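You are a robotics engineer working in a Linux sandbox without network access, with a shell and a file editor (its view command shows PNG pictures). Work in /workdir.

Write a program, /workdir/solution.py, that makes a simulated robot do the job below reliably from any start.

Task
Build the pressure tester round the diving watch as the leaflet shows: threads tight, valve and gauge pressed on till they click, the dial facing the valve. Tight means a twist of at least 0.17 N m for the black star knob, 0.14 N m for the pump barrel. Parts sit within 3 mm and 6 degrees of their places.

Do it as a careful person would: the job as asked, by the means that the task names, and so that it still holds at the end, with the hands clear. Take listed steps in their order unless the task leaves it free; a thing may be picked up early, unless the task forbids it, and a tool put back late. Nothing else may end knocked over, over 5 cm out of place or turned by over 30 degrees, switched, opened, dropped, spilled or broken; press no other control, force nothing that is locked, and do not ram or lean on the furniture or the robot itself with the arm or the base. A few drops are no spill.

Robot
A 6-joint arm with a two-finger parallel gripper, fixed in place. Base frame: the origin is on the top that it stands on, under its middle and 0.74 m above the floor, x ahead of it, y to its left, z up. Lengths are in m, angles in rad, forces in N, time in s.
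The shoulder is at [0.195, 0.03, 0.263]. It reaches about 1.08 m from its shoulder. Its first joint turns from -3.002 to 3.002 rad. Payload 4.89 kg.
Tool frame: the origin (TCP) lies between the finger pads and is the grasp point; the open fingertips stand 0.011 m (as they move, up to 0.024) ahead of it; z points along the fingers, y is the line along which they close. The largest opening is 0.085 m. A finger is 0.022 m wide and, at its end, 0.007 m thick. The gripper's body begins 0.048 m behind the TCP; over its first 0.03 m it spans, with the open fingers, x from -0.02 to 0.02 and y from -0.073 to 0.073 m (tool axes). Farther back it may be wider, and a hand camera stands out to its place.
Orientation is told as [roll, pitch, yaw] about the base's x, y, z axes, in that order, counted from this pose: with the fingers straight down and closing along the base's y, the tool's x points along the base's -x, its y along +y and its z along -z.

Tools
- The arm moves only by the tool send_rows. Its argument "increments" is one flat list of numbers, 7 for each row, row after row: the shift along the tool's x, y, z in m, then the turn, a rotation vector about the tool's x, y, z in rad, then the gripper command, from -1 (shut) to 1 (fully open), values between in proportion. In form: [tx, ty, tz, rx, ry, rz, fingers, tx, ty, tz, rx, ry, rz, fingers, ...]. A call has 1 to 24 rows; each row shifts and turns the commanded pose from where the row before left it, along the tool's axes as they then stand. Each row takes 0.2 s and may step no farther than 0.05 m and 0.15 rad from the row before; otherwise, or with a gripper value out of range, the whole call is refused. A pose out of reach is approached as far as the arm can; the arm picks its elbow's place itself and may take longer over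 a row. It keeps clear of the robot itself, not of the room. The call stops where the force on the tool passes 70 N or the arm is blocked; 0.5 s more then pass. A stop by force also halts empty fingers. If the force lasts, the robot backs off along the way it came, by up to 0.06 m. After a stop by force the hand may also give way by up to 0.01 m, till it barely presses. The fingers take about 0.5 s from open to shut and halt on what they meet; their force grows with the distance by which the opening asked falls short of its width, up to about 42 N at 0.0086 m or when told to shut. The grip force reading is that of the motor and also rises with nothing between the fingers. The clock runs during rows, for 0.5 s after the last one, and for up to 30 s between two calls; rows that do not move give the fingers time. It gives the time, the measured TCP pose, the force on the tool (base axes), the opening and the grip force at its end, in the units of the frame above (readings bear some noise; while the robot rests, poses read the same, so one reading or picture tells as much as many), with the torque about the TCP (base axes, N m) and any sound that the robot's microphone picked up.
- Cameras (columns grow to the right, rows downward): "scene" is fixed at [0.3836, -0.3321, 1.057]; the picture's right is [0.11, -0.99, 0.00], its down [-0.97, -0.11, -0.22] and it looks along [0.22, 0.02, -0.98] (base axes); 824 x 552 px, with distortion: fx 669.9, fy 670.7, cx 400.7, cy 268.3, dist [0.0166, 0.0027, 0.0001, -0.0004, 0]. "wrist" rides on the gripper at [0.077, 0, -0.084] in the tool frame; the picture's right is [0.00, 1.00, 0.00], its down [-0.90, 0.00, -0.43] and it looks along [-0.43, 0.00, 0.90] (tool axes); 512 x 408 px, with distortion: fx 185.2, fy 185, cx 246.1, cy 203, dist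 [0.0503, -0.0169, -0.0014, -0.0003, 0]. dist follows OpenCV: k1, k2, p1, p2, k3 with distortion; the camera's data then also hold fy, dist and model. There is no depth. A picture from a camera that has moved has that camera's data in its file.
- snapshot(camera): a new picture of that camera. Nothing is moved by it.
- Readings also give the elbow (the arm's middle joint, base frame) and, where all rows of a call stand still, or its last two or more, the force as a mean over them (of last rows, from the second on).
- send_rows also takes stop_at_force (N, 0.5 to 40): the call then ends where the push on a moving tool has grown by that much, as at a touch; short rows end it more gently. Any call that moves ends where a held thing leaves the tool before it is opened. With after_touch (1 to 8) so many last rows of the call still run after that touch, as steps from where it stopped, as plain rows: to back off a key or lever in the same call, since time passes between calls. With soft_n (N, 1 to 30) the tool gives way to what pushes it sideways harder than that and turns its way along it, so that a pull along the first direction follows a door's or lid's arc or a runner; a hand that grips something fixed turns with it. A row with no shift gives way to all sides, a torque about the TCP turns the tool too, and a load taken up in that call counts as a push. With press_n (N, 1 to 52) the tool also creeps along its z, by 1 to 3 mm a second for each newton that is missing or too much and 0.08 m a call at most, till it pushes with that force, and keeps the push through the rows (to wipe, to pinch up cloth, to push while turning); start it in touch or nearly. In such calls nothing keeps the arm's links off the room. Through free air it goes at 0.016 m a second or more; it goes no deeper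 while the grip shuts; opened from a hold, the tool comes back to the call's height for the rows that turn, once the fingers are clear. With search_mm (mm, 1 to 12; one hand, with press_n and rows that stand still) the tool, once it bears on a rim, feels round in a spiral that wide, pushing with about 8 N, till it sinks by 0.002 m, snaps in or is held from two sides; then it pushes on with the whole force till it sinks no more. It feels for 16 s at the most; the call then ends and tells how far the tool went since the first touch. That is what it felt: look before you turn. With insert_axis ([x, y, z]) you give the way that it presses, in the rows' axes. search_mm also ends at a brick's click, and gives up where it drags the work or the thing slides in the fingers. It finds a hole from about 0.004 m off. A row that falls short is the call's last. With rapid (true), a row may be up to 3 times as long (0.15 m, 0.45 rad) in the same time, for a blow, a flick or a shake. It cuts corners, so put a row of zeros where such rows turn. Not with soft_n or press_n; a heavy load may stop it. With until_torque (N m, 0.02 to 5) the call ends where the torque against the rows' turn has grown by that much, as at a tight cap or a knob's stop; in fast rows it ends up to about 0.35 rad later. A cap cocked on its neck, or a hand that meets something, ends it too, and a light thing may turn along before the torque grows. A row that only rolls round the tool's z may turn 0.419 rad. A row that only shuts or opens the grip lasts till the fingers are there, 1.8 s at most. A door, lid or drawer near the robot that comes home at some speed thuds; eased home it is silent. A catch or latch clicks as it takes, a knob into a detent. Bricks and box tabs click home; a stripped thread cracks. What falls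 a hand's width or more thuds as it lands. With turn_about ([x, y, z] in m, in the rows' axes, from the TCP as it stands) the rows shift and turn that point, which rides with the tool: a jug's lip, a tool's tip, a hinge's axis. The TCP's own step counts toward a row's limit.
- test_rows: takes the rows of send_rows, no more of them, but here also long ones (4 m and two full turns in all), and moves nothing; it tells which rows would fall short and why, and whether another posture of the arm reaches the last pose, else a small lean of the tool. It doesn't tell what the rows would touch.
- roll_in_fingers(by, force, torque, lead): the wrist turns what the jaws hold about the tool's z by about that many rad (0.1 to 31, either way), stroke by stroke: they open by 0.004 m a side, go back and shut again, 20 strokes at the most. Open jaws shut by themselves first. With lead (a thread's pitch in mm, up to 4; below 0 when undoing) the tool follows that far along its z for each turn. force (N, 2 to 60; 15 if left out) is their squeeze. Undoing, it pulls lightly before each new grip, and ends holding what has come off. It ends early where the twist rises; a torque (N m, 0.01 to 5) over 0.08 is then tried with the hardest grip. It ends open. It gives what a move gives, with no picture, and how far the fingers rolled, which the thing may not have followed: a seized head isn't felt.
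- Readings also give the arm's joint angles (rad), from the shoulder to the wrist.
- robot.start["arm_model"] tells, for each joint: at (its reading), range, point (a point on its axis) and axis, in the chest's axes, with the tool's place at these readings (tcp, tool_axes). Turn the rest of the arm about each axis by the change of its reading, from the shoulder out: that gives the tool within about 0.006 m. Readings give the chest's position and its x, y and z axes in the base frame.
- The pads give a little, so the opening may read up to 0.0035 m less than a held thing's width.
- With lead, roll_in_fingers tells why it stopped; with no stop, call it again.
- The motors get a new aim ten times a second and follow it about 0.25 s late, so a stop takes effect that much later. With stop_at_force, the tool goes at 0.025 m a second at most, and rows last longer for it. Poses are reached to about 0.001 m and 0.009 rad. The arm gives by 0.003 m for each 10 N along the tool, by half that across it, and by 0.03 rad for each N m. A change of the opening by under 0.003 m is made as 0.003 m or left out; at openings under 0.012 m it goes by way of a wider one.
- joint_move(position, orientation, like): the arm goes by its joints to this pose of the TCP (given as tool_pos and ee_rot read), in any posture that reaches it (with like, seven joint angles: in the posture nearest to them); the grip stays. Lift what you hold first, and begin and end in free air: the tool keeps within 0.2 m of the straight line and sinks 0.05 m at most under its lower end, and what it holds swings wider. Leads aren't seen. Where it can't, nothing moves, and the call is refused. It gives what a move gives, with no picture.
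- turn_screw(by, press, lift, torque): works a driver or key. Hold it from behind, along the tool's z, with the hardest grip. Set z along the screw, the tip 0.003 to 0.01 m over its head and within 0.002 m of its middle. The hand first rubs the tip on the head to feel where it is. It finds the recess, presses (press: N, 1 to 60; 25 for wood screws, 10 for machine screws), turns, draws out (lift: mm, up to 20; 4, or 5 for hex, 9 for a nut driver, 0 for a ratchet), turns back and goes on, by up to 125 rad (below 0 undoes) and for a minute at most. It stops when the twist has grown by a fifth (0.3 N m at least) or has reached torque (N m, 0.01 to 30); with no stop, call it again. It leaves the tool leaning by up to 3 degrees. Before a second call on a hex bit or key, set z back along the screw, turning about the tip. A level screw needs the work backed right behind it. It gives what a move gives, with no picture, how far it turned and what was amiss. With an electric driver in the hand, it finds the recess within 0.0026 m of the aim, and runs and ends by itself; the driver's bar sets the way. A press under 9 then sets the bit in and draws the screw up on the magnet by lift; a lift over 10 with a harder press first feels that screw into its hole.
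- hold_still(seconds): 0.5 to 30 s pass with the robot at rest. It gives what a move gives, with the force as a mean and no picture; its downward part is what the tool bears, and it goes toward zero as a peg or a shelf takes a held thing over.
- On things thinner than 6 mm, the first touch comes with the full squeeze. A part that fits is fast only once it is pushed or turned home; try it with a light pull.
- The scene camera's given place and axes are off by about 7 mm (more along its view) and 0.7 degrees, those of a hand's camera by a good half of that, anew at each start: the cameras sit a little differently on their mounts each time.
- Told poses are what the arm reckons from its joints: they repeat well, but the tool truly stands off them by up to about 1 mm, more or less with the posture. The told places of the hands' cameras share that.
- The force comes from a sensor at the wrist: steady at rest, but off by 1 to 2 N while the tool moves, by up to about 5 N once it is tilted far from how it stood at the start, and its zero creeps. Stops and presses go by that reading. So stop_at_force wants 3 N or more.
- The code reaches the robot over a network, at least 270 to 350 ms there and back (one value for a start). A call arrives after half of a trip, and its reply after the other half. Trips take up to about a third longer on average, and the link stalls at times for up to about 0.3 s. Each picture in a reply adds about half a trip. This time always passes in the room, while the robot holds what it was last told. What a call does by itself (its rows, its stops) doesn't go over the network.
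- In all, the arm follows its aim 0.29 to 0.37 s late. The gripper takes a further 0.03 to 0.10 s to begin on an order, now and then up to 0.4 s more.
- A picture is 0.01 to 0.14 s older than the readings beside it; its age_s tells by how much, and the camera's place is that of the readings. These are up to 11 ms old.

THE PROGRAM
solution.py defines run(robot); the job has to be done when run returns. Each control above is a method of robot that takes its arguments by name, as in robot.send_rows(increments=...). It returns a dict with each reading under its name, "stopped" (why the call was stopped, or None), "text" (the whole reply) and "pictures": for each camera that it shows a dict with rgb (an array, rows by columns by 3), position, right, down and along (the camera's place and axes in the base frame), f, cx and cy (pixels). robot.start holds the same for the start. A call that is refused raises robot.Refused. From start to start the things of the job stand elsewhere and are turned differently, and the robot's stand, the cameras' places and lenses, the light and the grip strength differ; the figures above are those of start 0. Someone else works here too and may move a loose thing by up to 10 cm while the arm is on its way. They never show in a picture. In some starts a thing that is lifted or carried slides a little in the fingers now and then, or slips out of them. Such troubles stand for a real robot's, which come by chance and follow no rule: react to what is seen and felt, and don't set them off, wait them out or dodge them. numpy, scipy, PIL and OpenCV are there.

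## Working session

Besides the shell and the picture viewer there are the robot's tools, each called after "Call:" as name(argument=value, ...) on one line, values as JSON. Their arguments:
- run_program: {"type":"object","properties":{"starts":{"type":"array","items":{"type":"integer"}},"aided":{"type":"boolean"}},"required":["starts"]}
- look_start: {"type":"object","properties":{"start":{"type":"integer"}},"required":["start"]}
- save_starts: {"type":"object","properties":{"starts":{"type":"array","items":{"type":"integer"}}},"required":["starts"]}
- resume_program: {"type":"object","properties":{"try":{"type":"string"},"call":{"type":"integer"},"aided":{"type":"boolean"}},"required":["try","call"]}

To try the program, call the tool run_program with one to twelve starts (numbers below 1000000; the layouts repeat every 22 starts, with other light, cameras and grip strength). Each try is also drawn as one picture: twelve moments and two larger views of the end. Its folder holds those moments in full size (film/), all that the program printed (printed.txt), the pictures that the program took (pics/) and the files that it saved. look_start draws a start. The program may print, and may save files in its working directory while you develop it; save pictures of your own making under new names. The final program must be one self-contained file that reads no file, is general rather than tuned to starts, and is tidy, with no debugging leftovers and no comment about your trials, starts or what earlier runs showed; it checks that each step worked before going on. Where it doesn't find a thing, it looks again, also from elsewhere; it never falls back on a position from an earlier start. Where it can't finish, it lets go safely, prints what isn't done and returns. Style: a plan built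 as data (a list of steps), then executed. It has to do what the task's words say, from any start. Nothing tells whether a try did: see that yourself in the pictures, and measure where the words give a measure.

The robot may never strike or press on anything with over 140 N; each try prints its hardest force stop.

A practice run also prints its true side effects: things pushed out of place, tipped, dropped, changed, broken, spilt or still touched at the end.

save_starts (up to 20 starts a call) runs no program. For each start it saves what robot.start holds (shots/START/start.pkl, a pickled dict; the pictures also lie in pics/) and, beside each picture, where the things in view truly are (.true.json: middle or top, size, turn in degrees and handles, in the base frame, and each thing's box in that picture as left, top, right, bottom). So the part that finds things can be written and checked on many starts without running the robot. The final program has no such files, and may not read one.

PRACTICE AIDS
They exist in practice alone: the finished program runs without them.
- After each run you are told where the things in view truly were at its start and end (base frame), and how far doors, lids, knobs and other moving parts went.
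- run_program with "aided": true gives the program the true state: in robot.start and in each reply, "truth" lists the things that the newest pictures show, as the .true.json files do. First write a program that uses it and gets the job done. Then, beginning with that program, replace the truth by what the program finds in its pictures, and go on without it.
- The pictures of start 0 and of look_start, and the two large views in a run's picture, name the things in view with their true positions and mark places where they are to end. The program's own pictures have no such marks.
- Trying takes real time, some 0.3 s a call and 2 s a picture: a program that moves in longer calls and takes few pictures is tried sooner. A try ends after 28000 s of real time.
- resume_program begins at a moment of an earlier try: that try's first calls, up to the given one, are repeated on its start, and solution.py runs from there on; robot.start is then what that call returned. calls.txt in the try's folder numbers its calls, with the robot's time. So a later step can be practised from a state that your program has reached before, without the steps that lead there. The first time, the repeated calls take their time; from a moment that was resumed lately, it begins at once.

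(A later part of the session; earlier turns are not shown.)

```bash
cd /workdir && cat src/70_job.py; cat exp/devhook.py
```

```text
# ---------------------------------------------------------------- the job

ATTEMPTS = 8
HIDDEN_BY = {stand: watch, watch: lip_seal, cylinder: lip_seal}


@dataclass(eq=False)
class Step:
    """One step of the leaflet. Its place is the part's seat on its host; the other lengths are heights over that seat."""
    text: str
    action: str
    kind: Kind
    host: Kind
    place: tuple
    entry: float = 0
    stops_at: float = 0
    effort: float = 0
    slack: float = 3
    lean: float = 6

    @property
    def seat(self):
        return shift(np.array(self.place) * MM)


class Job:
    """Carries out steps. Each of them checks its result, and raises Trouble if that is not as it should be."""

    def __init__(self, robot, plan):
        self.arm = Arm(robot)
        self.bench = Bench(robot, self.arm)
        self.hand = Hand(self.arm, self.bench)
        self.done, self.left, self.failures, self.trouble = [], list(plan), Counter(), None
        self.placed, self.clicks_before = {}, {}
        self.spin = self.tool_at_seat = None

    @property
    def attempt(self):
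        return self.failures[self.left[0]]

    def try_next_step(self):
        """A step fails by trouble, or where its sums find nothing to work on. Its next attempt begins with a recovery."""
        try:
            if self.trouble:
                self.recover()
            getattr(self, self.left[0].action)(self.left[0])
            self.done.append(self.left.pop(0))
            self.trouble = None
        except (Trouble, ValueError, IndexError) as trouble:
            print(f"{self.left[0].text}: {trouble}")
            self.trouble = trouble
            self.failures[self.left[0]] += 1
            if isinstance(trouble, Lost) and self.bench.held:
                self.hand.forget().lose()

    def recover(self):
        """Gets back to a state from which the step can begin anew."""
        hand, bench, step = self.hand, self.bench, self.left[0]
        hand.back_off()
        if isinstance(self.trouble, Moved):
            bench.find_base(0.1)
        elif bench.held and (self.attempt % 2 == 0 or self.spin is None):
            hand.put_aside()
        if step.kind in (watch, cylinder, lip_seal, lid) and not bench.held and not bench.has_built(lid):
            if self.part_for(step).pose is None:
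                bench.locate(self.part_for(step))
            self.take_back()

    def take_back(self):
        """Goes back to the first step whose part has been upset since, of those that can be seen."""
        for step in self.done[::-1]:
            if step.action == "set_on" and not self.bench.has_built(HIDDEN_BY.get(step.kind)) and not self.still_sits(step):
                print(f"{step.text}: to be done again")
                while step in self.done:
                    self.left.insert(0, self.done.pop())
                    self.part_for(self.left[0]).seat = None
                self.part_for(step).lose()
                self.failures[step] += 1

    def host_of(self, step):
        return self.bench.base if step.host is base else next(thing for thing in self.bench.built() if thing.kind is step.host)

    def seat_on_base(self, step):
        return step.seat if step.host is base else self.host_of(step).seat @ step.seat

    def part_for(self, step):
        """The part that the step has begun with, or else the nearest one of its kind."""
        key = (step.kind, step.place)
        if key not in self.placed:
            spare = [thing for thing in self.bench.parts if thing.kind is step.kind and thing not in self.placed.values()]
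            middle = self.bench.base.centre
            self.placed[key] = min(spare, key=lambda thing: np.inf if thing.pose is None else norm(thing.centre - middle))
        return self.placed[key]

    # ------------------------------------------------------------ putting a part in

    def clear_chamber(self, but):
        """Takes away loose parts that have come to lie on the chamber, the topmost first."""
        bench = self.bench
        for thing in bench.loose()[::-1]:
            place = thing.last_seen if thing.pose is None else thing.centre
            if thing is not but and place is not None and bench.is_in_chamber(place):
                views = bench.locate(thing)
                if bench.is_in_chamber(thing.centre):
                    self.hand.move_aside(thing, views)

    def insert(self, step):
        """Fetches the part and lowers it onto its seat till it stops. Says False if it lies there already."""
        arm, hand, thing, host = self.arm, self.hand, self.part_for(step), self.host_of(step)
        if thing is not self.bench.held:
            thing.seat = self.spin = None
            self.clear_chamber(but=thing)
            views = self.bench.locate(thing)
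            if self.attempt % 2 and self.sits(step, step.stops_at):
                return False
            goal = self.seat_on_base(step) @ shift(Z * step.stops_at * MM)
            hand.fetch(thing, views, goal @ (SPINS[:1] if step.kind.folds == 1 else SPINS))
            self.spin = turn(Z, heading(inverse(host.pose) @ hand.move.goal)) if step.kind.folds != 1 else np.eye(4)
        self.tool_at_seat = hand.bring(host, step.seat @ self.spin, step.entry * MM)
        arm.line(shift(-Z * 0.003) @ self.tool_at_seat, MM if step.entry < 30 else 0.002, stop_at_force=TOUCH)
        on_the_rim = max(step.stops_at + 2, step.entry - 2.5) * MM
        for go_on in (self.lower, self.feel_for_seat):
            if step.kind is not ring and self.height > on_the_rim:
                go_on(TOUCH)
        if step.kind is not ring and self.height > on_the_rim:
            raise Trouble(f"the {step.kind.name} does not go in")
        return True

    @property
    def height(self):
        """How far the held part is over its seat."""
        return (self.arm.pose - self.tool_at_seat)[2, 3]

    def lower(self, force):
        """Lowers the held part toward its seat till it bears with a force. What gives way is passed."""
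        for _ in range(8):
            height = self.height
            goal = shift(-Z * (height + 0.002 + GIVE[2] * force)) @ self.arm.pose
            if not self.arm.line(goal, 0.002 if height > 0.01 else MM, stop_at_force=force) or self.height > height - MM:
                return

    def feel_for_seat(self, force):
        """Lets the held part feel its way in. The tester is loose, and may be dragged along by that."""
        arm, bench = self.arm, self.bench
        arm.wait(3, press_n=2 * force, search_mm=3, insert_axis=(-arm.pose[2, :3]).tolist())
        arm.line(arm.pose)
        self.lower(force)
        bench.place_base(shift((arm.pose - self.tool_at_seat)[:3, 3]) @ bench.base.pose)

    def press_from_above(self, thing, poses, opening, force):
        arm = self.arm
        pose = self.hand.poise(poses @ shift(-Z * fingertip(opening)), opening, thing)
        arm.line(shift(Z * 0.004) @ pose, stop_at_force=TOUCH)
        arm.line(shift(-Z * 0.012) @ pose, MM, stop_at_force=TOUCH)
        for _ in range(6):
            if arm.load[2] < 0.9 * force:
                arm.push(force)
        self.hand.back_off()

    def press_on_top(self, thing, force):
        top = spot(thing.pose, Z * thing.kind.solid.bounds()[1][:, 2].max())
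        self.press_from_above(thing, shift(top) @ SPINS @ DOWN, 0, force)

    # ------------------------------------------------------------ checking how it sits

    def inspect(self, step):
        """Renews the pose of a part that has been let go at its seat."""
        bench, thing = self.bench, self.part_for(step)
        kind, seat = LOOKS_IN_PLACE.get(step.kind, step.kind), self.seat_on_base(step)
        more_views = bench.views_of(centre(kind, bench.base.pose @ seat), 0.03, thing)
        for _ in range(2):
            views = list(itertools.islice(more_views, 3))
            bench.calibrate(views, bench.base.pose)
            poses = (bench.base.pose @ seat, thing.pose, shift(Z * 0.003) @ bench.base.pose @ seat)
            quality, pose = best_of(refine(views, kind, pose, bench.solids(thing)) for pose in poses)
            if quality > 0.28:
                thing.pose = pose
                return
        raise Astray(f"the {step.kind.name} is not at its seat")

    def offset(self, step):
        """How far the part is aside, above and askew of its seat."""
        kind = step.kind
        local = inverse(self.bench.base.pose @ self.seat_on_base(step)) @ self.part_for(step).pose
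        away = centre(kind, local) - kind.solid.middle
        return norm(away[:2]), away[2], norm(to_step(local)[3:]) if kind.folds == 1 else angle_between(local[:3, 2], Z)

    def sits(self, step, higher=0, more_lean=0):
        """Whether the part is on its seat, or else over it by so many mm at the most, and then maybe more askew."""
        aside, above, askew = self.offset(step)
        lean = 14 if higher else step.lean + more_lean
        return aside < 0.003 and -step.slack < above / MM < step.slack + higher and askew < lean * DEG

    def still_sits(self, step):
        """Whether a part that was built in has stayed there. Seen through the cylinder, its lean is less sure."""
        try:
            self.inspect(step)
        except Astray:
            return False
        return self.sits(step, more_lean=4)

    def accept(self, step):
        """Counts the part as built in, if it sits on its seat."""
        thing = self.part_for(step)
        if not self.sits(step):
            raise Trouble(f"the {step.kind.name} does not sit right")
        self.bench.build_in(thing, self.bench.base.pose @ step.seat if step.kind in (ring, cylinder) else thing.pose)

    # ------------------------------------------------------------ the actions

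    def get_bearings(self, _):
        self.bench.get_bearings()

    def check(self, step):
        self.inspect(step)
        self.accept(step)

    def check_again(self, step):
        if not self.still_sits(step):
            raise Astray(f"the {step.kind.name} has been upset")

    def lay_ring(self, step):
        """Lets the ring go just over the boss, and presses it down round that where it hangs."""
        thing = self.part_for(step)
        if self.insert(step):
            self.hand.let_go()
        self.inspect(step)
        for force in (14, 14, 18, 18, 18):
            _, above, askew = self.offset(step)
            if self.sits(step, step.stops_at) and (above > 0.0015 or askew > 5 * DEG):
                poses = self.bench.base.pose @ step.seat @ turn(Z, round_about(6) + 30 * DEG) @ shift(Z * 0.01) @ DOWN
                slopes = np.abs(poses[:, :3, 1] @ thing.pose[:3, 2])
                self.press_from_above(thing, poses[slopes > 0.95 * slopes.max()], 0.053, force)
                self.inspect(step)
        self.accept(step)

    def set_on(self, step):
        if self.insert(step):
            if step.effort:
                self.lower(step.effort)
            if self.height > (step.stops_at + 4) * MM:
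                raise Trouble(f"the {step.kind.name} does not go home")
            self.hand.let_go()
        self.inspect(step)
        if step.stops_at and self.sits(step, step.stops_at) and not self.sits(step):
            self.press_on_top(self.part_for(step), step.effort)
            self.inspect(step)
        self.accept(step)

    def press_on(self, step):
        """Pushes the part on, harder and harder, till it clicks: first as it is held, then with the fingertips."""
        arm, thing = self.arm, self.part_for(step)
        clicks = self.clicks_before.setdefault(thing, arm.clicks)
        if arm.clicks == clicks and self.insert(step):
            for force in range(12, step.effort + 1, 8):
                if arm.clicks == clicks and self.height > -0.002:
                    arm.push(force)
            self.hand.look()
            above = (arm.pose @ self.hand.in_hand - self.bench.base.pose @ self.seat_on_base(step))[2, 3]
            if arm.clicks == clicks and above > (step.entry - 2.5) * MM:
                raise Trouble(f"the {step.kind.name} does not go onto its nipple")
            self.hand.let_go()
        self.inspect(step)
        for force in (40, 52):
            is_askew = thing.pose[2, 2] < np.cos(2.5 * DEG)
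            if self.sits(step, step.entry) and (arm.clicks == clicks or is_askew or not self.sits(step)):
                self.press_on_top(thing, force)
                self.inspect(step)
        if arm.clicks == clicks:
            raise Trouble(f"the {step.kind.name} does not click")
        self.accept(step)

    def screw_on(self, step):
        """Sets the part on its thread and runs it down till it is nearly home."""
        bench, thing = self.bench, self.part_for(step)
        screwing = Screwing(self.hand, thing, step.seat)
        if thing.seat is None and self.insert(step):
            pose = bench.base.pose @ step.seat @ shift(Z * step.stops_at * MM) @ self.spin
            bench.build_in(self.hand.forget(), pose)
            screwing.start()
        else:
            bench.build_in(thing, bench.base.pose @ step.seat @ shift(Z * max(0, self.offset(step)[1])))
            screwing.come_round()
        screwing.run_down(0.0012)
        screwing.leave()

    def tighten(self, step):
        thing = self.part_for(step)
        if thing.seat is None:
            self.screw_on(step)
        screwing = Screwing(self.hand, thing, step.seat)
        screwing.come_round()
        screwing.tighten(step.effort)
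        screwing.leave()

    def stand_clear(self):
        """Puts down what is still held, and lifts the hand away."""
        if self.bench.held:
            self.hand.put_aside()
        self.hand.back_off()
        self.arm.open_wide(self.bench.world())
        self.arm.withdraw(Z, self.arm.points(), self.bench.world(), 0.08)


def knob_step(text, action, number, torque=0):
    angle = ROD_ANGLES[number - 1]
    return Step(text.format(number), action, knob, base, (ROD_CIRCLE * np.cos(angle), ROD_CIRCLE * np.sin(angle), 121),
                entry=12, stops_at=5.8, effort=torque)


def barrel_step(text, action, torque=0):
    return Step(text, action, barrel, base, (STUD_X, 0, 25.4), entry=8, stops_at=4.2, effort=torque)


PLAN = [
    Step("find the tester and its parts", "get_bearings", base, base, (0, 0, 0)),
    Step("lay the black ring round the boss", "lay_ring", ring, base, (0, 0, PLATE_TOP),
         entry=16, stops_at=14, slack=2.5, lean=8),
    Step("set the stand into the boss", "set_on", stand, base, (0, 0, 24.5), entry=9, effort=8),
    Step("lay the watch on the stand", "set_on", watch, base, (0, 0, 60.3), entry=3),
    Step("set the cylinder on the black ring", "set_on", cylinder, base, (0, 0, 27), entry=6, effort=12),
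    Step("check that the watch still lies on the stand", "check_again", watch, base, (0, 0, 60.3)),
    Step("set the lip seal into the cylinder", "set_on", lip_seal, base, (0, 0, 101.2), entry=6, slack=4.5),
    Step("lower the lid over the rods", "set_on", lid, base, (0, 0, 113), entry=20, effort=12, slack=4),
    *[knob_step("run knob {} down its rod", "screw_on", number) for number in (1, 2, 3)],
    *[knob_step("turn knob {} till it bears", "tighten", number, SNUG) for number in (3, 2)],
    *[knob_step("tighten knob {}", "tighten", number, 0.23) for number in (1, 3, 2, 1)],
    *[knob_step("check that knob {} is down", "check", number) for number in (1, 2, 3)],
    Step("check that the lid is level", "check", lid, base, (0, 0, 113)),
    Step("press the valve on", "press_on", valve, lid, (0, VALVE_Y, 12), entry=7.5, stops_at=7, effort=28),
    Step("press the gauge on, its dial facing the valve", "press_on", gauge, lid, (0, 0, 25), entry=9, stops_at=3, effort=44),
    barrel_step("screw the pump barrel onto its stud", "screw_on"),
    barrel_step("tighten the pump barrel", "tighten", 0.2),
    barrel_step("check that the pump barrel is down", "check"),
    Step("slide the plunger into the barrel", "set_on", plunger, barrel, (0, 0, 21.3), entry=70.7, stops_at=7, effort=15),
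]


def run(robot):
    job = Job(robot, PLAN)
    while job.left and job.attempt < ATTEMPTS:
        job.try_next_step()
    if job.left:
        print("Not done:", "; ".join(step.text for step in job.left))
    try:
        job.stand_clear()
    except Trouble as trouble:
        print("The hand could not be lifted clear:", trouble)
import os, pickle, time, sys, io
np.set_printoptions(precision=2, suppress=True, linewidth=220)
LOG = open('log.txt', 'w')
START = int(os.getcwd().split('start')[-1]) if 'start' in os.getcwd() else -1
def log(*a): print(*a, file=LOG, flush=True)
_print = print
def print(*a, **k):
    _print(*a, **k)
    if 'file' not in k: _print('PRINT', *a, file=LOG, flush=True)
    if sys.exc_info()[1] and not isinstance(sys.exc_info()[1], Trouble): log('BUG', __import__('traceback').format_exc()[-1500:])
BEST, SCORES, _best_of, _score = [0], [0, 0], best_of, score
def best_of(results):
    r = _best_of(results); BEST[:] = BEST[-5:] + [round(float(r[0]), 2)]; return r
def score(*a):
    r = _score(*a); SCORES[:] = SCORES[-1:] + [round(float(r), 2)]; return r
def mm(v): return np.round(np.array(v) / MM, 1)
def st(p):
    s = to_step(p); return f'{mm(s[:3])} {np.round(s[3:] / DEG, 1)}'
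def short(kind): return kind.name.split()[-1]

class Spy:
    """logs every call"""
    def __init__(self, robot):
        self._r, self.start, self.Refused, self.n, self.truth, self.shots, self.job = robot, robot.start, robot.Refused, 0, {}, [], None
        self.see(robot.start); self.last = {a: b for a, b in robot.start.items() if a not in ('pictures', 'text')}
    def see(self, r):
        T = r.get('truth') or []
        for name in {t['name'] for t in T}:
            x = [t for t in T if t['name'] == name]
            held = self.job and self.job.bench.held and self.job.bench.held.kind.name == name
            if name in self.truth and name != 'black star knob' and len(x) == 1 and name in KINDS and not held:
                d = norm(np.subtract(x[0]['centre'], self.truth[name][0]['centre']))
                if d > 0.006: log('  SHIFTED', name, round(d / MM), 'tilt', self.truth[name][0]['tilt'], '->', x[0]['tilt'], 'z', x[0]['centre'][2])
            old = [o for o in self.truth.get(name, []) if name == 'black star knob' and len(x) < 3 and all(norm(np.subtract(o['centre'], t['centre'])) > 0.01 for t in x)]
            self.truth[name] = (x + old)[:3]
    def __getattr__(self, name):
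        f = getattr(self._r, name)
        def call(**k):
            r = f(**k); self.n += 1; self.see(r)
            o = {a: b for a, b in k.items() if a not in ('increments', 'insert_axis')}
            rows = len(k.get('increments', [])) // 7
            if name == 'snapshot':
                self.shots.append(dict(n=self.n, cam=k['camera'], pic={a: b for a, b in r['pictures'][k['camera']].items() if a != 'rgb'}, truth=r.get('truth'), opening=self.last['opening']))
                log(self.n, 'snap', len(self.shots) - 1)
            elif name != 'test_rows':
                self.last = {a: b for a, b in r.items() if a not in ('pictures', 'text')}
                known = ('text','pictures','clock','tool_pos','ee_rot','wrist_force','torque','opening','gripper_force','joint angles','elbow','chest position','chest axes','truth','stopped','mean force','mean torque','stops so far',"joints allow a turn about the tool's z of")
                log(self.n, name[:4], rows, o or '', f"t{r['clock']:.0f}", mm(r['tool_pos']), 'F', np.array(r['wrist_force']), 'T', r['torque'], 'o', mm(r['opening']), r['gripper_force'], (r['stopped'] or '')[:45 + 200 * ('passe' in (r['stopped'] or ''))], {a: b for a, b in r.items() if a not in known and not a.startswith('stopped')} or '')
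            return r
        return call

KINDS = {k.name: k for k in (ring, stand, watch, cylinder, lip_seal, lid, knob, valve, gauge, barrel, plunger, base, leaflet, seal_board, pump_board, knob_board, gear_board)}
class Saver(pickle.Pickler):
    def persistent_id(self, o):
        if isinstance(o, type) and globals().get(o.__name__) is o: return ('cls', o.__name__)
        if isinstance(o, Kind): return ('kind', o.name)
        if isinstance(o, Spy): return ('robot',)
        if isinstance(o, Step) and o in PLAN: return ('step', PLAN.index(o))
        if isinstance(o, Hold): return next(('hold', k.name, h.index(o)) for k, h in HOLDS.items() if o in h)
def load_job(path, robot):
    class Loader(pickle.Unpickler):
        def persistent_load(self, p):
            return PLAN[p[1]] if p[0] == 'step' else globals()[p[1]] if p[0] == 'cls' else KINDS[p[1]] if p[0] == 'kind' else robot if p[0] == 'robot' else HOLDS[KINDS[p[1]]][p[2]]
    return Loader(open(path, 'rb')).load()
def save_job(job, number):
    job.arm.reply = {a: b for a, b in job.arm.reply.items() if a != 'pictures'}
    Saver(open(f'job_{number}.pkl', 'wb')).dump((job.arm.robot.n, job))
    pickle.dump(job.arm.robot.shots, open('shots.pkl', 'wb'))

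def nearest_truth(robot, thing):
    return min(robot.truth.get(thing.kind.name, [None]), key=lambda t: t and norm(thing.centre - t['centre']))
def err(robot, thing):
    t = thing.pose is not None and nearest_truth(robot, thing)
    return f"err {mm(thing.centre - t['centre'])} tilt {angle_between(thing.pose[:3, 2], Z) / DEG:.1f} true {t['tilt']}" if t else ''
def traced(cls, name, after):
    f = getattr(cls, name)
    def g(self, *a, **k):
        log('>', name); r = f(self, *a, **k); after(self, r, *a); return r
    setattr(cls, name, g)
def _surveyed(s, r, *a):
    o = ''
    for p in s.loose():
        t = p.pose is not None and nearest_truth(s.robot, p)
        o += f" {short(p.kind)}:" + ('MISSING' if p.pose is None else (f"{norm(p.centre - t['centre']) / MM:.0f}" if t else 'ok'))
    log('SURVEY mount', st(s.camera.error), o)
traced(Bench, 'survey', _surveyed)
traced(Bench, 'find_boards', lambda s, r, *a: log('leaflet+boards', BEST[-5:]))
traced(Bench, 'locate', lambda s, r, t: log('located', short(t.kind), BEST[-1], mm(t.centre), err(s.robot, t)))
traced(Hand, 'look', lambda s, r, *a: log('in hand', st(s.in_hand @ s.move.on_part), SCORES, err(s.arm.robot, Thing(s.bench.held.kind, r.tool @ s.in_hand))))
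traced(Hand, 'reach_for', lambda s, r, g, *a: log('reached', st(inverse(g) @ s.arm.pose)))
traced(Bench, 'sight', lambda s, r, h, v: log('host seen', BEST[-1], st(inverse(h.pose) @ r), mm(s.base.pose[:2, 3]), round(heading(s.base.pose) / DEG, 1)))
traced(Job, 'insert', lambda s, r, *a: log('inserted', mm(s.height) if r else 'ALREADY', s.arm.load))
traced(Arm, 'push', lambda s, r, f: log('pushed', f, mm(s.pose[:3, 3]), s.load, s.clicks))
traced(Job, 'lower', lambda s, r, f: log('lowered', f, mm(s.height)))
def _yaw(s, p):
    t = nearest_truth(s.arm.robot, s.part_for(p)); b = s.arm.robot.truth.get('tester base')
    return f"yaw {(t['yaw'] - b[0]['yaw'] + 180) % 360 - 180:.0f} z {t['centre'][2]}" if t and b else ''
traced(Job, 'inspect', lambda s, r, p: log('inspected', BEST[-1], mm(s.offset(p)[:2]), round(s.offset(p)[2] / DEG, 1), err(s.arm.robot, s.part_for(p)), _yaw(s, p)))
traced(Bench, 'look_round', lambda s, r, t: log('looked round', short(t.kind), BEST[-1], err(s.robot, t), [(mm(x['centre']), x['tilt']) for x in s.robot.truth.get(t.kind.name, [])]))
traced(Job, 'feel_for_seat', lambda s, r, *a: log('FELT', mm((s.arm.pose - s.tool_at_seat)[:3, 3])))
traced(Job, 'press_from_above', lambda s, r, *a: log('pressed', a[-1], s.arm.clicks))
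_run = Screwing.run
def srun(self, steps, **o):
    before = self.arm.joints[5]; r = _run(self, steps, **o)
    self.trace = getattr(self, 'trace', '') + (f" [{self.arm.joints[5] - before:.1f}{'!' * r}]" if len(steps) > 1 else '') + f" {(self.arm.twist - self.rest_twist) * 100:.0f}"
    return r
Screwing.run = srun
traced(Screwing, 'leave', lambda s, r: log('TURNS', getattr(s, 'trace', ''), err(s.arm.robot, s.thing)))
_take = Hand.take
def take(self, thing, m, views):
    log('TAKE', f"lean {m.grip.lean / DEG:.0f} hold {HOLDS[thing.kind].index(m.grip.hold)} at {mm(m.grip.pose[:3, 3])} cost {m.cost:.2f} open {mm(m.opening)} {mm(m.release)} tilts {[round(angle_between((p @ m.on_part)[:3, 2], -Z) / DEG) for p in (thing.pose, m.goal)]} to {mm(m.goal[:3, 3])} tilt {angle_between(m.goal[:3, 2], Z) / DEG:.0f}")
    return _take(self, thing, m, views)
Hand.take = take

DROP, DROPS, RNG = {}, {}, np.random.default_rng(START + 1000)
_follow = Arm.follow
def follow(self, poses, pace):
    """practice: let a carried part fall on the way"""
    job = self.robot.job; held = job.bench.held
    if held and not DROPS.get(held) and len(poses) > 4:
        DROPS[held] = True
        if RNG.random() < DROP.get(held.kind, DROP.get(None, 0)):
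            share = RNG.uniform(0.15, 1); k = max(2, int(len(poses) * share))
            _follow(self, poses[:k], pace)
            way = unit(poses[min(k + 1, len(poses) - 1)][:3, 3] - poses[k - 2][:3, 3]) * pace * (share < 0.95)
            step = np.append(self.pose[:3, :3].T @ way, np.zeros(3))
            tilt = RNG.uniform(0, 0.12) * (RNG.random() < 0.6) * RNG.choice((-1, 1))
            rows = self.rows(np.tile(step * 0.3 + (0, 0, 0, 0, tilt, 0), (4, 1)))
            asked, self.asked = self.asked, min(WIDEST, self.opening + 0.006)
            rows += self.rows(np.tile(step, (4, 1))); self.asked = asked
            rows += self.rows(np.zeros((3, 6)))
            log('INJECTED DROP', short(held.kind), round(share, 2), round(tilt * 4 / DEG))
            self.note(self.robot.send_rows(increments=rows))
            if self.grip_force < 1 or self.opening < 0.002: raise Lost('dropped for practice')
            raise Trouble('practice drop failed')
    return _follow(self, poses, pace)
Arm.follow = follow

RESUME, choose = None, lambda plan: plan
def run(robot):
    robot = Spy(robot); plan = choose(list(PLAN)); saved = set()
    if RESUME:
        robot.n, job = load_job(f'/workdir/runs/{RESUME[0]}/job_{RESUME[1]}.pkl', robot); job.arm.note(robot.start)
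    else:
        job = Job(robot, plan)
    robot.job = job
    try:
        while job.left and job.attempt < ATTEMPTS:
            number = len(job.done)
            if not job.trouble:
                if number not in saved: save_job(job, number); saved.add(number)
                log('=====', number, job.left[0].text, 'call', robot.n, 't', robot.last['clock'])
            job.try_next_step()
        log('===== END' if not job.left else '===== GAVE UP', robot.last['clock'])
    except Exception:
        import traceback; log(traceback.format_exc()[-1500:])
    finally:
        save_job(job, 99)
    try:
        job.stand_clear()
    finally:
        pickle.dump(robot.shots, open('shots.pkl', 'wb')); log('cpu', time.process_time(), 'rss', __import__('resource').getrusage(0).ru_maxrss >> 10)
```

```bash
cd /workdir && cat src/25_arm.py src/30_parts.py
```

```text
# ---------------------------------------------------------------- moving the arm

GIVE = np.array([0.00015, 0.00015, 0.0003])
FAST, CARRY, SLOW = 0.045, 0.016, 0.008
ABOVE_ALL, ROOMY = 0.105, 0.025
NEUTRAL_JOINTS = np.array([[pan, lift, bend, lift + bend, np.pi / 2, 0] for pan in np.arange(-1.7, 1.7, 0.45)
                           for lift, bend in ((0.15, 1.7), (0.45, 1.35))])


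class Arm:
    """Sends motions and keeps the latest readings."""

    def __init__(self, robot):
        self.robot = robot
        self.asked = WIDEST
        self.rest_force = np.zeros(3)
        self.offset = np.zeros(3)
        self.clicks = 0
        self.carry()
        self.note(robot.start)

    def carry(self, solid=Solid(), in_hand=np.eye(4)):
        """Notes what rides in the fingers."""
        self.held = solid.at(in_hand)
        self.carried = apply(in_hand, solid.skin(8 * MM)) if len(solid) else np.zeros((0, 3))

    def points(self, fine=False):
        return np.concatenate([hand_points(self.opening, fine), self.carried])

    def note(self, reply):
        self.reply = reply
        self.pose = frame(Rotation.from_euler("xyz", reply["ee_rot"]).as_matrix(), reply["tool_pos"] + self.offset) @ DOWN
        self.joints = np.delete(reply["joint angles"], 2)
        self.opening = reply["opening"]
        self.grip_force = reply["gripper_force"]
        self.force = np.array(reply.get("mean force", reply["wrist_force"]))
        self.twist = -self.pose[:3, 2] @ reply["torque"]
        self.clicks += any(sound in str(reply.get("heard")) for sound in ("click", "snap"))
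        return reply

    def agree_with(self, tool):
        """Draws the readings toward the tool's place as the hand's camera tells it."""
        change = 0.3 * np.clip(tool[:3, 3] - self.pose[:3, 3], -MM, MM)
        self.offset, self.pose = self.offset + change, shift(change) @ self.pose

    @property
    def load(self):
        """The force on the tool, less what it read when last in free air."""
        return self.force - self.rest_force

    @property
    def aim(self):
        """The commanded pose, which lies beyond the measured one by what the arm gives under load."""
        if norm(self.load) < 3:
            return self.pose
        return self.pose @ shift(-GIVE * (self.pose[:3, :3].T @ self.load))

    def tare(self):
        self.rest_force = self.force

    def rows(self, steps):
        fingers = np.full((len(steps), 1), np.clip(2 * self.asked / WIDEST - 1, -1, 1))
        return np.hstack([steps, fingers]).ravel().tolist()

    def send(self, steps, **options):
        """Runs rows, and says whether a force or twist stopped them."""
        for first in range(0, len(steps), 24):
            try:
                reply = self.note(self.robot.send_rows(increments=self.rows(steps[first:first + 24]), **options))
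            except self.robot.Refused as refusal:
                raise Trouble(f"a move was refused: {refusal}")
            if len(self.held) and ("left the tool" in str(reply["stopped"]) or self.grip_force < 1 or self.opening < 0.002):
                raise Lost("the part slipped out of the fingers")
            if "blocked" in str(reply["stopped"]):
                raise Trouble("the arm was blocked")
            if reply["stopped"]:
                return True
            if any(key.startswith("out of reach") for key in reply):
                raise Trouble("a pose was out of reach")
        return False

    def wait(self, rows=1, **options):
        return self.send(np.zeros((rows, 6)), **options)

    def grip(self, opening, steps=np.zeros((0, 6)), **options):
        """Opens or shuts the fingers, and then runs rows."""
        self.asked = float(np.clip(opening, 0, WIDEST))
        return self.send(np.vstack([np.zeros(6), steps]), **options)

    def withdraw(self, way, points, world, enough, least=0.02):
        """Goes along a way till points that ride on the tool have enough room, but no farther than the arm has room."""
        poses = shift(np.outer(np.arange(0, 0.17, 0.01), way)) @ self.pose
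        room = arm_room(joints_for(poses), world)
        poses = poses[np.logical_and.accumulate(room >= min(0.005, room[0] - 0.002))]
        poses = poses[min(round(least / 0.01), len(poses) - 1):]
        self.line(poses[np.argmax(room_for(points, poses, world, enough))], 0.015)

    def open_wide(self, world):
        """Opens the empty fingers fully, first rising as far as that needs."""
        if self.asked < WIDEST and not len(self.held):
            self.withdraw(Z, hand_points(WIDEST), world, 0.015, 0)
            self.grip(WIDEST)

    def steps_to(self, goal, pace):
        start = self.aim
        size = max(norm(goal[:3, 3] - start[:3, 3]) / pace, norm(to_step(inverse(start) @ goal)[3:]) / min(0.14, 8 * pace))
        poses = along(start, goal, int(size) + 2)
        return to_step(inverse(poses[:-1]) @ poses[1:])

    def line(self, goal, pace=SLOW, **options):
        return self.send(self.steps_to(goal, pace), **options)

    def push(self, force):
        """Pushes straight down with about that force, allowing for the way in which the arm gives."""
        return self.line(self.pose @ shift(GIVE * (self.pose[:3, :3].T @ (-Z * force))), 0.002)

    def settle(self, goal, within=0.4 * MM):
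        """Takes out what is left between the measured pose and the goal."""
        for _ in range(3):
            error = to_step(inverse(self.pose) @ goal)
            if norm(error[:3]) < within and norm(error[3:]) < 10 * within:
                return
            self.send(np.vstack([self.steps_to(goal, SLOW), np.zeros(6)]))

    def accepts(self, poses):
        """Whether the robot itself finds this way within reach."""
        poses = np.concatenate([self.pose[None], poses])
        poses = poses[np.unique(np.linspace(0, len(poses) - 1, 25).round().astype(int))]
        try:
            reply = self.robot.test_rows(increments=self.rows(to_step(inverse(poses[:-1]) @ poses[1:])))
        except self.robot.Refused:
            return False
        return "would fall short" not in reply

    def follow(self, poses, pace):
        """Runs through closely spaced poses, easing in and out."""
        poses = np.concatenate([self.aim[None], poses])
        steps = to_step(inverse(poses[:-1]) @ poses[1:])
        rows_needed = np.maximum(norm(steps[:, :3]) / pace, norm(steps[:, 3:]) / (0.05 + 1.9 * pace))
        length = np.append(0, np.cumsum(rows_needed + 1e-6))
        strides = np.ones(int(length[-1]) + 3)
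        strides[[0, -2, -1]] = 0.5, 0.6, 0.2
        marks = np.interp(np.cumsum(strides) / strides.sum() * length[-1], length, np.arange(len(poses)))
        index = np.minimum(marks.astype(int), len(steps) - 1)
        stops = np.concatenate([poses[:1], poses[index] @ from_step(steps[index] * (marks - index)[:, None])])
        if self.send(to_step(inverse(stops[:-1]) @ stops[1:])):
            raise Trouble("the arm met something on its way")


def joint_way(start, end):
    return np.linspace(start, end, int(np.abs((end - start) * (1.6, 1.6, 1.2, 0.8, 0.8, 0.35)).max() / 0.04) + 2)


def find_way(start, goal, points, world, barred, narrows):
    """A clear way for the arm and for points that ride on the tool, or None.

    Between its ends it keeps above all parts. For the length of the narrows it may stay as tight as its ends are.
    """
    ends = np.stack([start, goal])
    poses = links(ends)[0]
    lifts = [shift(Z * height) @ poses for height in (0.04, 0.09, 0.15, 0.22)]
    backs = [poses @ shift(-Z * depth) for depth in (0.05, 0.12)]
    neutral = np.concatenate([NEUTRAL_JOINTS + np.eye(6)[5] * roll for roll in ends[:, 5]])
    nodes = np.concatenate([joints_for(np.concatenate(lifts + backs)), neutral])
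    nodes = np.concatenate([ends, nodes[arm_room(nodes, world) > 0.008]])
    spare = 0.008
    end_room, end_arm_room = room_for(points, poses, world, ROOMY), arm_room(ends, world, spare)
    end_height = apply(poses, points)[..., 2].min(1)

    def is_clear(a, b):
        way = joint_way(nodes[a], nodes[b])
        tool = links(way)[0]
        off_end = np.maximum(norm(tool[:, None, :3, 3] - poses[:, :3, 3]) - narrows, 0)
        aside = norm(tool[:, None, :2, 3] - poses[:, :2, 3])
        if np.any(apply(tool, points)[..., 2].min(1) < np.minimum(ABOVE_ALL, (end_height + aside).min(1) - 0.04)):
            return False
        if np.any(arm_room(way, world) < np.minimum(spare, (end_arm_room - 0.004 + 0.05 * off_end).min(1))):
            return False
        need = np.minimum(ROOMY, (end_room - 0.002 + 0.1 * off_end).min(1))
        return np.all(room_for(points, tool, world, 2 * ROOMY) >= need)

    cost = norm((nodes[:, None] - nodes) * (1.5, 1.5, 1, 0.5, 0.5, 0.3)) + 0.15
    queue, done = [(0, 0, (0,))], set()
    while queue:
        _, spent, route = heapq.heappop(queue)
        node = route[-1]
        if node in done or route[-2:] in barred or (len(route) > 1 and not is_clear(*route[-2:])):
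            continue
        if node == 1:
            return route, np.concatenate([joint_way(nodes[a], nodes[b])[1:] for a, b in zip(route, route[1:])])
        done.add(node)
        for other in set(range(len(nodes))) - done:
            total = spent + cost[node, other]
            heapq.heappush(queue, (total + (other != 1) * cost[other, 1], total, route + (other,)))
    return None


def within_reach(pose, world):
    """The pose, if the arm has room to bring the tool there."""
    if arm_room(joints_for(pose), world)[0] < 0:
        raise NoWay("no room for the arm")
    return pose


def travel(arm, goal, world):
    """Takes the tool through free air to a pose."""
    ends, barred = joints_for(np.stack([arm.pose, within_reach(goal, world)])), set()
    for _ in range(0 if np.isnan(ends).any() else 4):
        way = find_way(*ends, arm.points(), world, barred, 0) or find_way(*ends, arm.points(), world, barred, 0.12)
        if way is None:
            break
        route, joints = way
        poses = links(joints)[0]
        if arm_room(joints, Solid()).min() > 0.02 or arm.accepts(poses):
            arm.follow(poses, CARRY if len(arm.held) else FAST)
            arm.tare()
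            return
        barred.add(route[-2:] if len(barred) % 2 == 0 else route[:2])
    raise NoWay("no clear way for the arm")
# ---------------------------------------------------------------- the things' shapes
# A part's z is the axis along which it goes on, and its origin is the middle of its lower end.

ROD_CIRCLE, ROD_ANGLES = 46, np.array([90, 210, 330]) * DEG
PLATE_TOP, STUD_X, VALVE_Y = 22, 98.1, -25.7

BASE = union([block(BLUE, (-64, 124.5), (-61.3, 56.5), (1, 22)),
              tube(METAL, 25.1, 22, 31, bore=4.2), tube(BLACK, 4.2, 22, 22.5),
              tube(METAL, 11.8, 22, 25.4, x=STUD_X), tube(METAL, 5, 25.4, 33.4, x=STUD_X),
              copies(tube(STEEL, 2.7, 22, 133, x=ROD_CIRCLE) + tube(METAL, 4.8, 22, 25.6, x=ROD_CIRCLE), ROD_ANGLES)])
RING = tube(BLACK, 30, 1.5, 3.5, bore=25.2)
STAND = union([tube(BLACK, 4, 0, 9), tube(BLACK, 8.6, 9, 12), tube(BLACK, 6, 12, 33), tube(BLACK, 18, 33, 38.3)])
WATCH = union([tube(METAL, 14.2, 0, 3.5), tube(METAL, 16.7, 3.5, 10), tube(BLACK, 16.7, 10, 12.8, bore=13.9),
               tube(DIAL, 13.9, 10, 12.5), block(METAL, (-1.8, 1.8), (-20, -16.5), (4.7, 8.3)),
               copies(union([block(METAL, (13, 20), (8.5, 10.7), (3.5, 8)), block(METAL, (13, 20), (-10.7, -8.5), (3.5, 8)),
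                             block(METAL, (18.3, 19.7), (-8.5, 8.5), (4, 5.4))]), (0, np.pi))])
CYLINDER = tube(GLASS, 29.5, 0, 79.5, bore=26.5) + tube(RIM, 29.5, 79.5, 80, bore=26.5)
LIP_SEAL = tube(ORANGE, 24.3, 0, 5.8, bore=19.9) + tube(ORANGE, 29.9, 5.8, 12, bore=19.9)
LID = union([tube(METAL, 34, 0, 9), tube(METAL, 11.9, 9, 25), tube(BRASS, 3.5, 25, 34),
             tube(BRASS, 5.4, 9, 12, y=VALVE_Y), tube(BRASS, 2.9, 12, 19.5, y=VALVE_Y),
             copies(block(METAL, (28, ROD_CIRCLE - 3), (-10.1, 10.1), (0, 9))
                    + tube(METAL, 10.1, 0, 9, bore=2.9, x=ROD_CIRCLE), ROD_ANGLES)])
KNOB = union([tube(BRASS, 7, 0, 6, bore=2.8), tube(BLACK, 10.8, 6, 16.2, bore=3),
              copies(tube(BLACK, 4.2, 6, 16.2, x=8.3), round_about(6))])
VALVE = tube(BRASS, 5.7, 0, 14) + tube(RED, 6.6, 14, 24.5)
GAUGE = tube(BRASS, 7.8, 0, 21, bore=4.5) + union([tube(BLACK, 24.8, -9, 7.5), tube(METAL, 24.8, 7.5, 9.5, bore=22),
                                                   tube(WHITE, 22, 7.5, 9)]).at(shift(43.9 * MM * Z) @ turn(X, np.pi / 2))
BARREL = union([tube(BRASS, 11.7, 0, 13, bore=5), tube(BRASS, 10.9, 13, 77.7, bore=8.5), tube(BRASS, 12.7, 77.7, 92, bore=8.5)])
PLUNGER = union([tube(WHITE, 7.5, 0, 12.5), tube(WHITE, 6, 12.5, 17), tube(STEEL, 2.9, 17, 62.7), tube(BLACK, 6.9, 62.7, 68),
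                 tube(BLACK, 9.1, 68, 75.8), tube(RED, 13.9, 75.8, 87), tube(RED, 11.4, 87, 90)])

SEAL_BOARD = union([block(WOOD, (-96, 96), (-139.7, 139.7), (0, 8)), tube(WOOD, 18, 8, 15, bore=15, x=-53.5, y=-5.5),
                    tube(WOOD, 8.2, 8, 19, bore=4.5, x=41.5, y=-11.3)]
                   + [block(WOOD, (-96, -18), (y - 3, y + 3), (8, 16)) for y in (-82.8, -107)])
PUMP_BOARD = union([block(WOOD, (-96, 96), (-139.7, 139.7), (0, 8)), tube(WOOD, 17, 8, 17.5, x=-12.2, y=-80),
                    tube(WOOD, 11, 8, 44, bore=8.5, x=46.5, y=96.5)]
                   + [tube(WOOD, 3.2, 8, 17, x=x, y=y) for x, y in ((-55, 25), (-55.5, 103), (58, 10))])
KNOB_BOARD = block(WOOD, (-90, 90), (-29.7, 29.7), (0, 8))
GEAR_BOARD = block(WOOD, (-88, 88), (-139, 139), (0, 8))
GEARS = union([block(BRASS, (18, 84), (-130, 130), (8, 62))]
              + [tube(BRASS, radius, 8, 45, x=-47, y=y) + tube(BRASS, 8, 45, 62, x=-47, y=y)
                 for y, radius in ((-98, 32), (-18, 23), (48, 18), (102, 17))])
LEAFLET = block(WHITE, (-211, 211), (0, 303), (-4, 0)).at(turn(X, 60 * DEG))
LEAFLET_FOOT = (block(WHITE, (-210, 210), (3, 96), (-1, 0)) + block(BLUE, (67, 174), (14, 82), (0, 0.4))).at(turn(X, 60 * DEG))


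def tilts(direction, *degrees):
    """A direction, and others all round it at the given angles."""
    rings = [turn(Z, round_about(int(round(np.sin(angle * DEG) * 24)))) @ turn(Y, angle * DEG) for angle in degrees]
    return np.concatenate([swing(Z, direction) @ ring for ring in [np.eye(4)[None]] + rings])[:, :3, 2]


ANY_WAY_UP = turn(Y, np.arange(0, 181, 15) * DEG)[:, :3, 2]
UPRIGHT = Z[None]


@dataclass(eq=False)
class Kind:
    """A sort of thing: its shape, which of its directions may point up, and the heights on which it may rest."""
    name: str
    solid: Solid
    ups: np.ndarray
    folds: int = 0
    floors: tuple = (0, 8, PLATE_TOP)
    turns: int = 24
    grain: float = 4 * MM
    faintness: float = 0

    @cached_property
    def tumbled(self):
        """The same sort of thing, lying any way up."""
        if self.folds == 1:
            return replace(self, ups=np.vstack([tilts(Z, 16, 32, 50, 70, 90), tilts(-Z, 16, 32, 50, 70)]))
        return replace(self, ups=ANY_WAY_UP[:7] if self in (ring, cylinder) else ANY_WAY_UP)


base = Kind("tester base", BASE, UPRIGHT, 1, (0,), 48, 8 * MM)
leaflet = Kind("leaflet", LEAFLET_FOOT, UPRIGHT, 1, (0,), 90, 12 * MM)
seal_board = Kind("seal board", SEAL_BOARD, UPRIGHT, 1, (0,), 72, 8 * MM)
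pump_board = Kind("pump board", PUMP_BOARD, UPRIGHT, 1, (0,), 72, 8 * MM)
knob_board = Kind("knob board", KNOB_BOARD, UPRIGHT, 1, (0,), 72, 8 * MM)
gear_board = Kind("gear board", GEAR_BOARD, UPRIGHT, 1, (0,), 72, 8 * MM)
ring = Kind("black seal ring", RING, ANY_WAY_UP[:3], floors=(0, 8, 16, PLATE_TOP, 24))
stand = Kind("watch stand", STAND, ANY_WAY_UP)
watch = Kind("diving watch", WATCH, np.vstack([tilts(Z, 16, 32), tilts(-Z, 20)]), 1)
cylinder = Kind("clear cylinder", CYLINDER, ANY_WAY_UP[[0, 1, 5, 6]], faintness=0.1)
lip_seal = Kind("orange lip seal", LIP_SEAL, ANY_WAY_UP[[0, 1, 2, 10, 11, 12]])
lid = Kind("chamber lid", LID, tilts(Z, 14), 1, turns=36)
knob = Kind("black star knob", KNOB, ANY_WAY_UP, 6)
valve = Kind("red bleed valve", VALVE, ANY_WAY_UP)
gauge = Kind("pressure gauge", GAUGE, np.vstack([tilts(Y, 16), tilts(-Y, 16), tilts(Z, 16), [X, -X]]), 1)
barrel = Kind("pump barrel", BARREL, ANY_WAY_UP[[0, 5, 6, 7, 12]], turns=36)
plunger = Kind("pump plunger", PLUNGER, ANY_WAY_UP[[0, 5, 6, 7, 12]], turns=36, faintness=0.06)

# Once in place, the ring is mirrored in the boss, and of the cylinder only the rim stands out against the base.
LOOKS_IN_PLACE = {ring: replace(ring, solid=tube(BLACK, 30, 1.5, 3.5)),
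                  cylinder: replace(cylinder, solid=tube(RIM, 29.5, 79.5, 80), faintness=0.25)}
```

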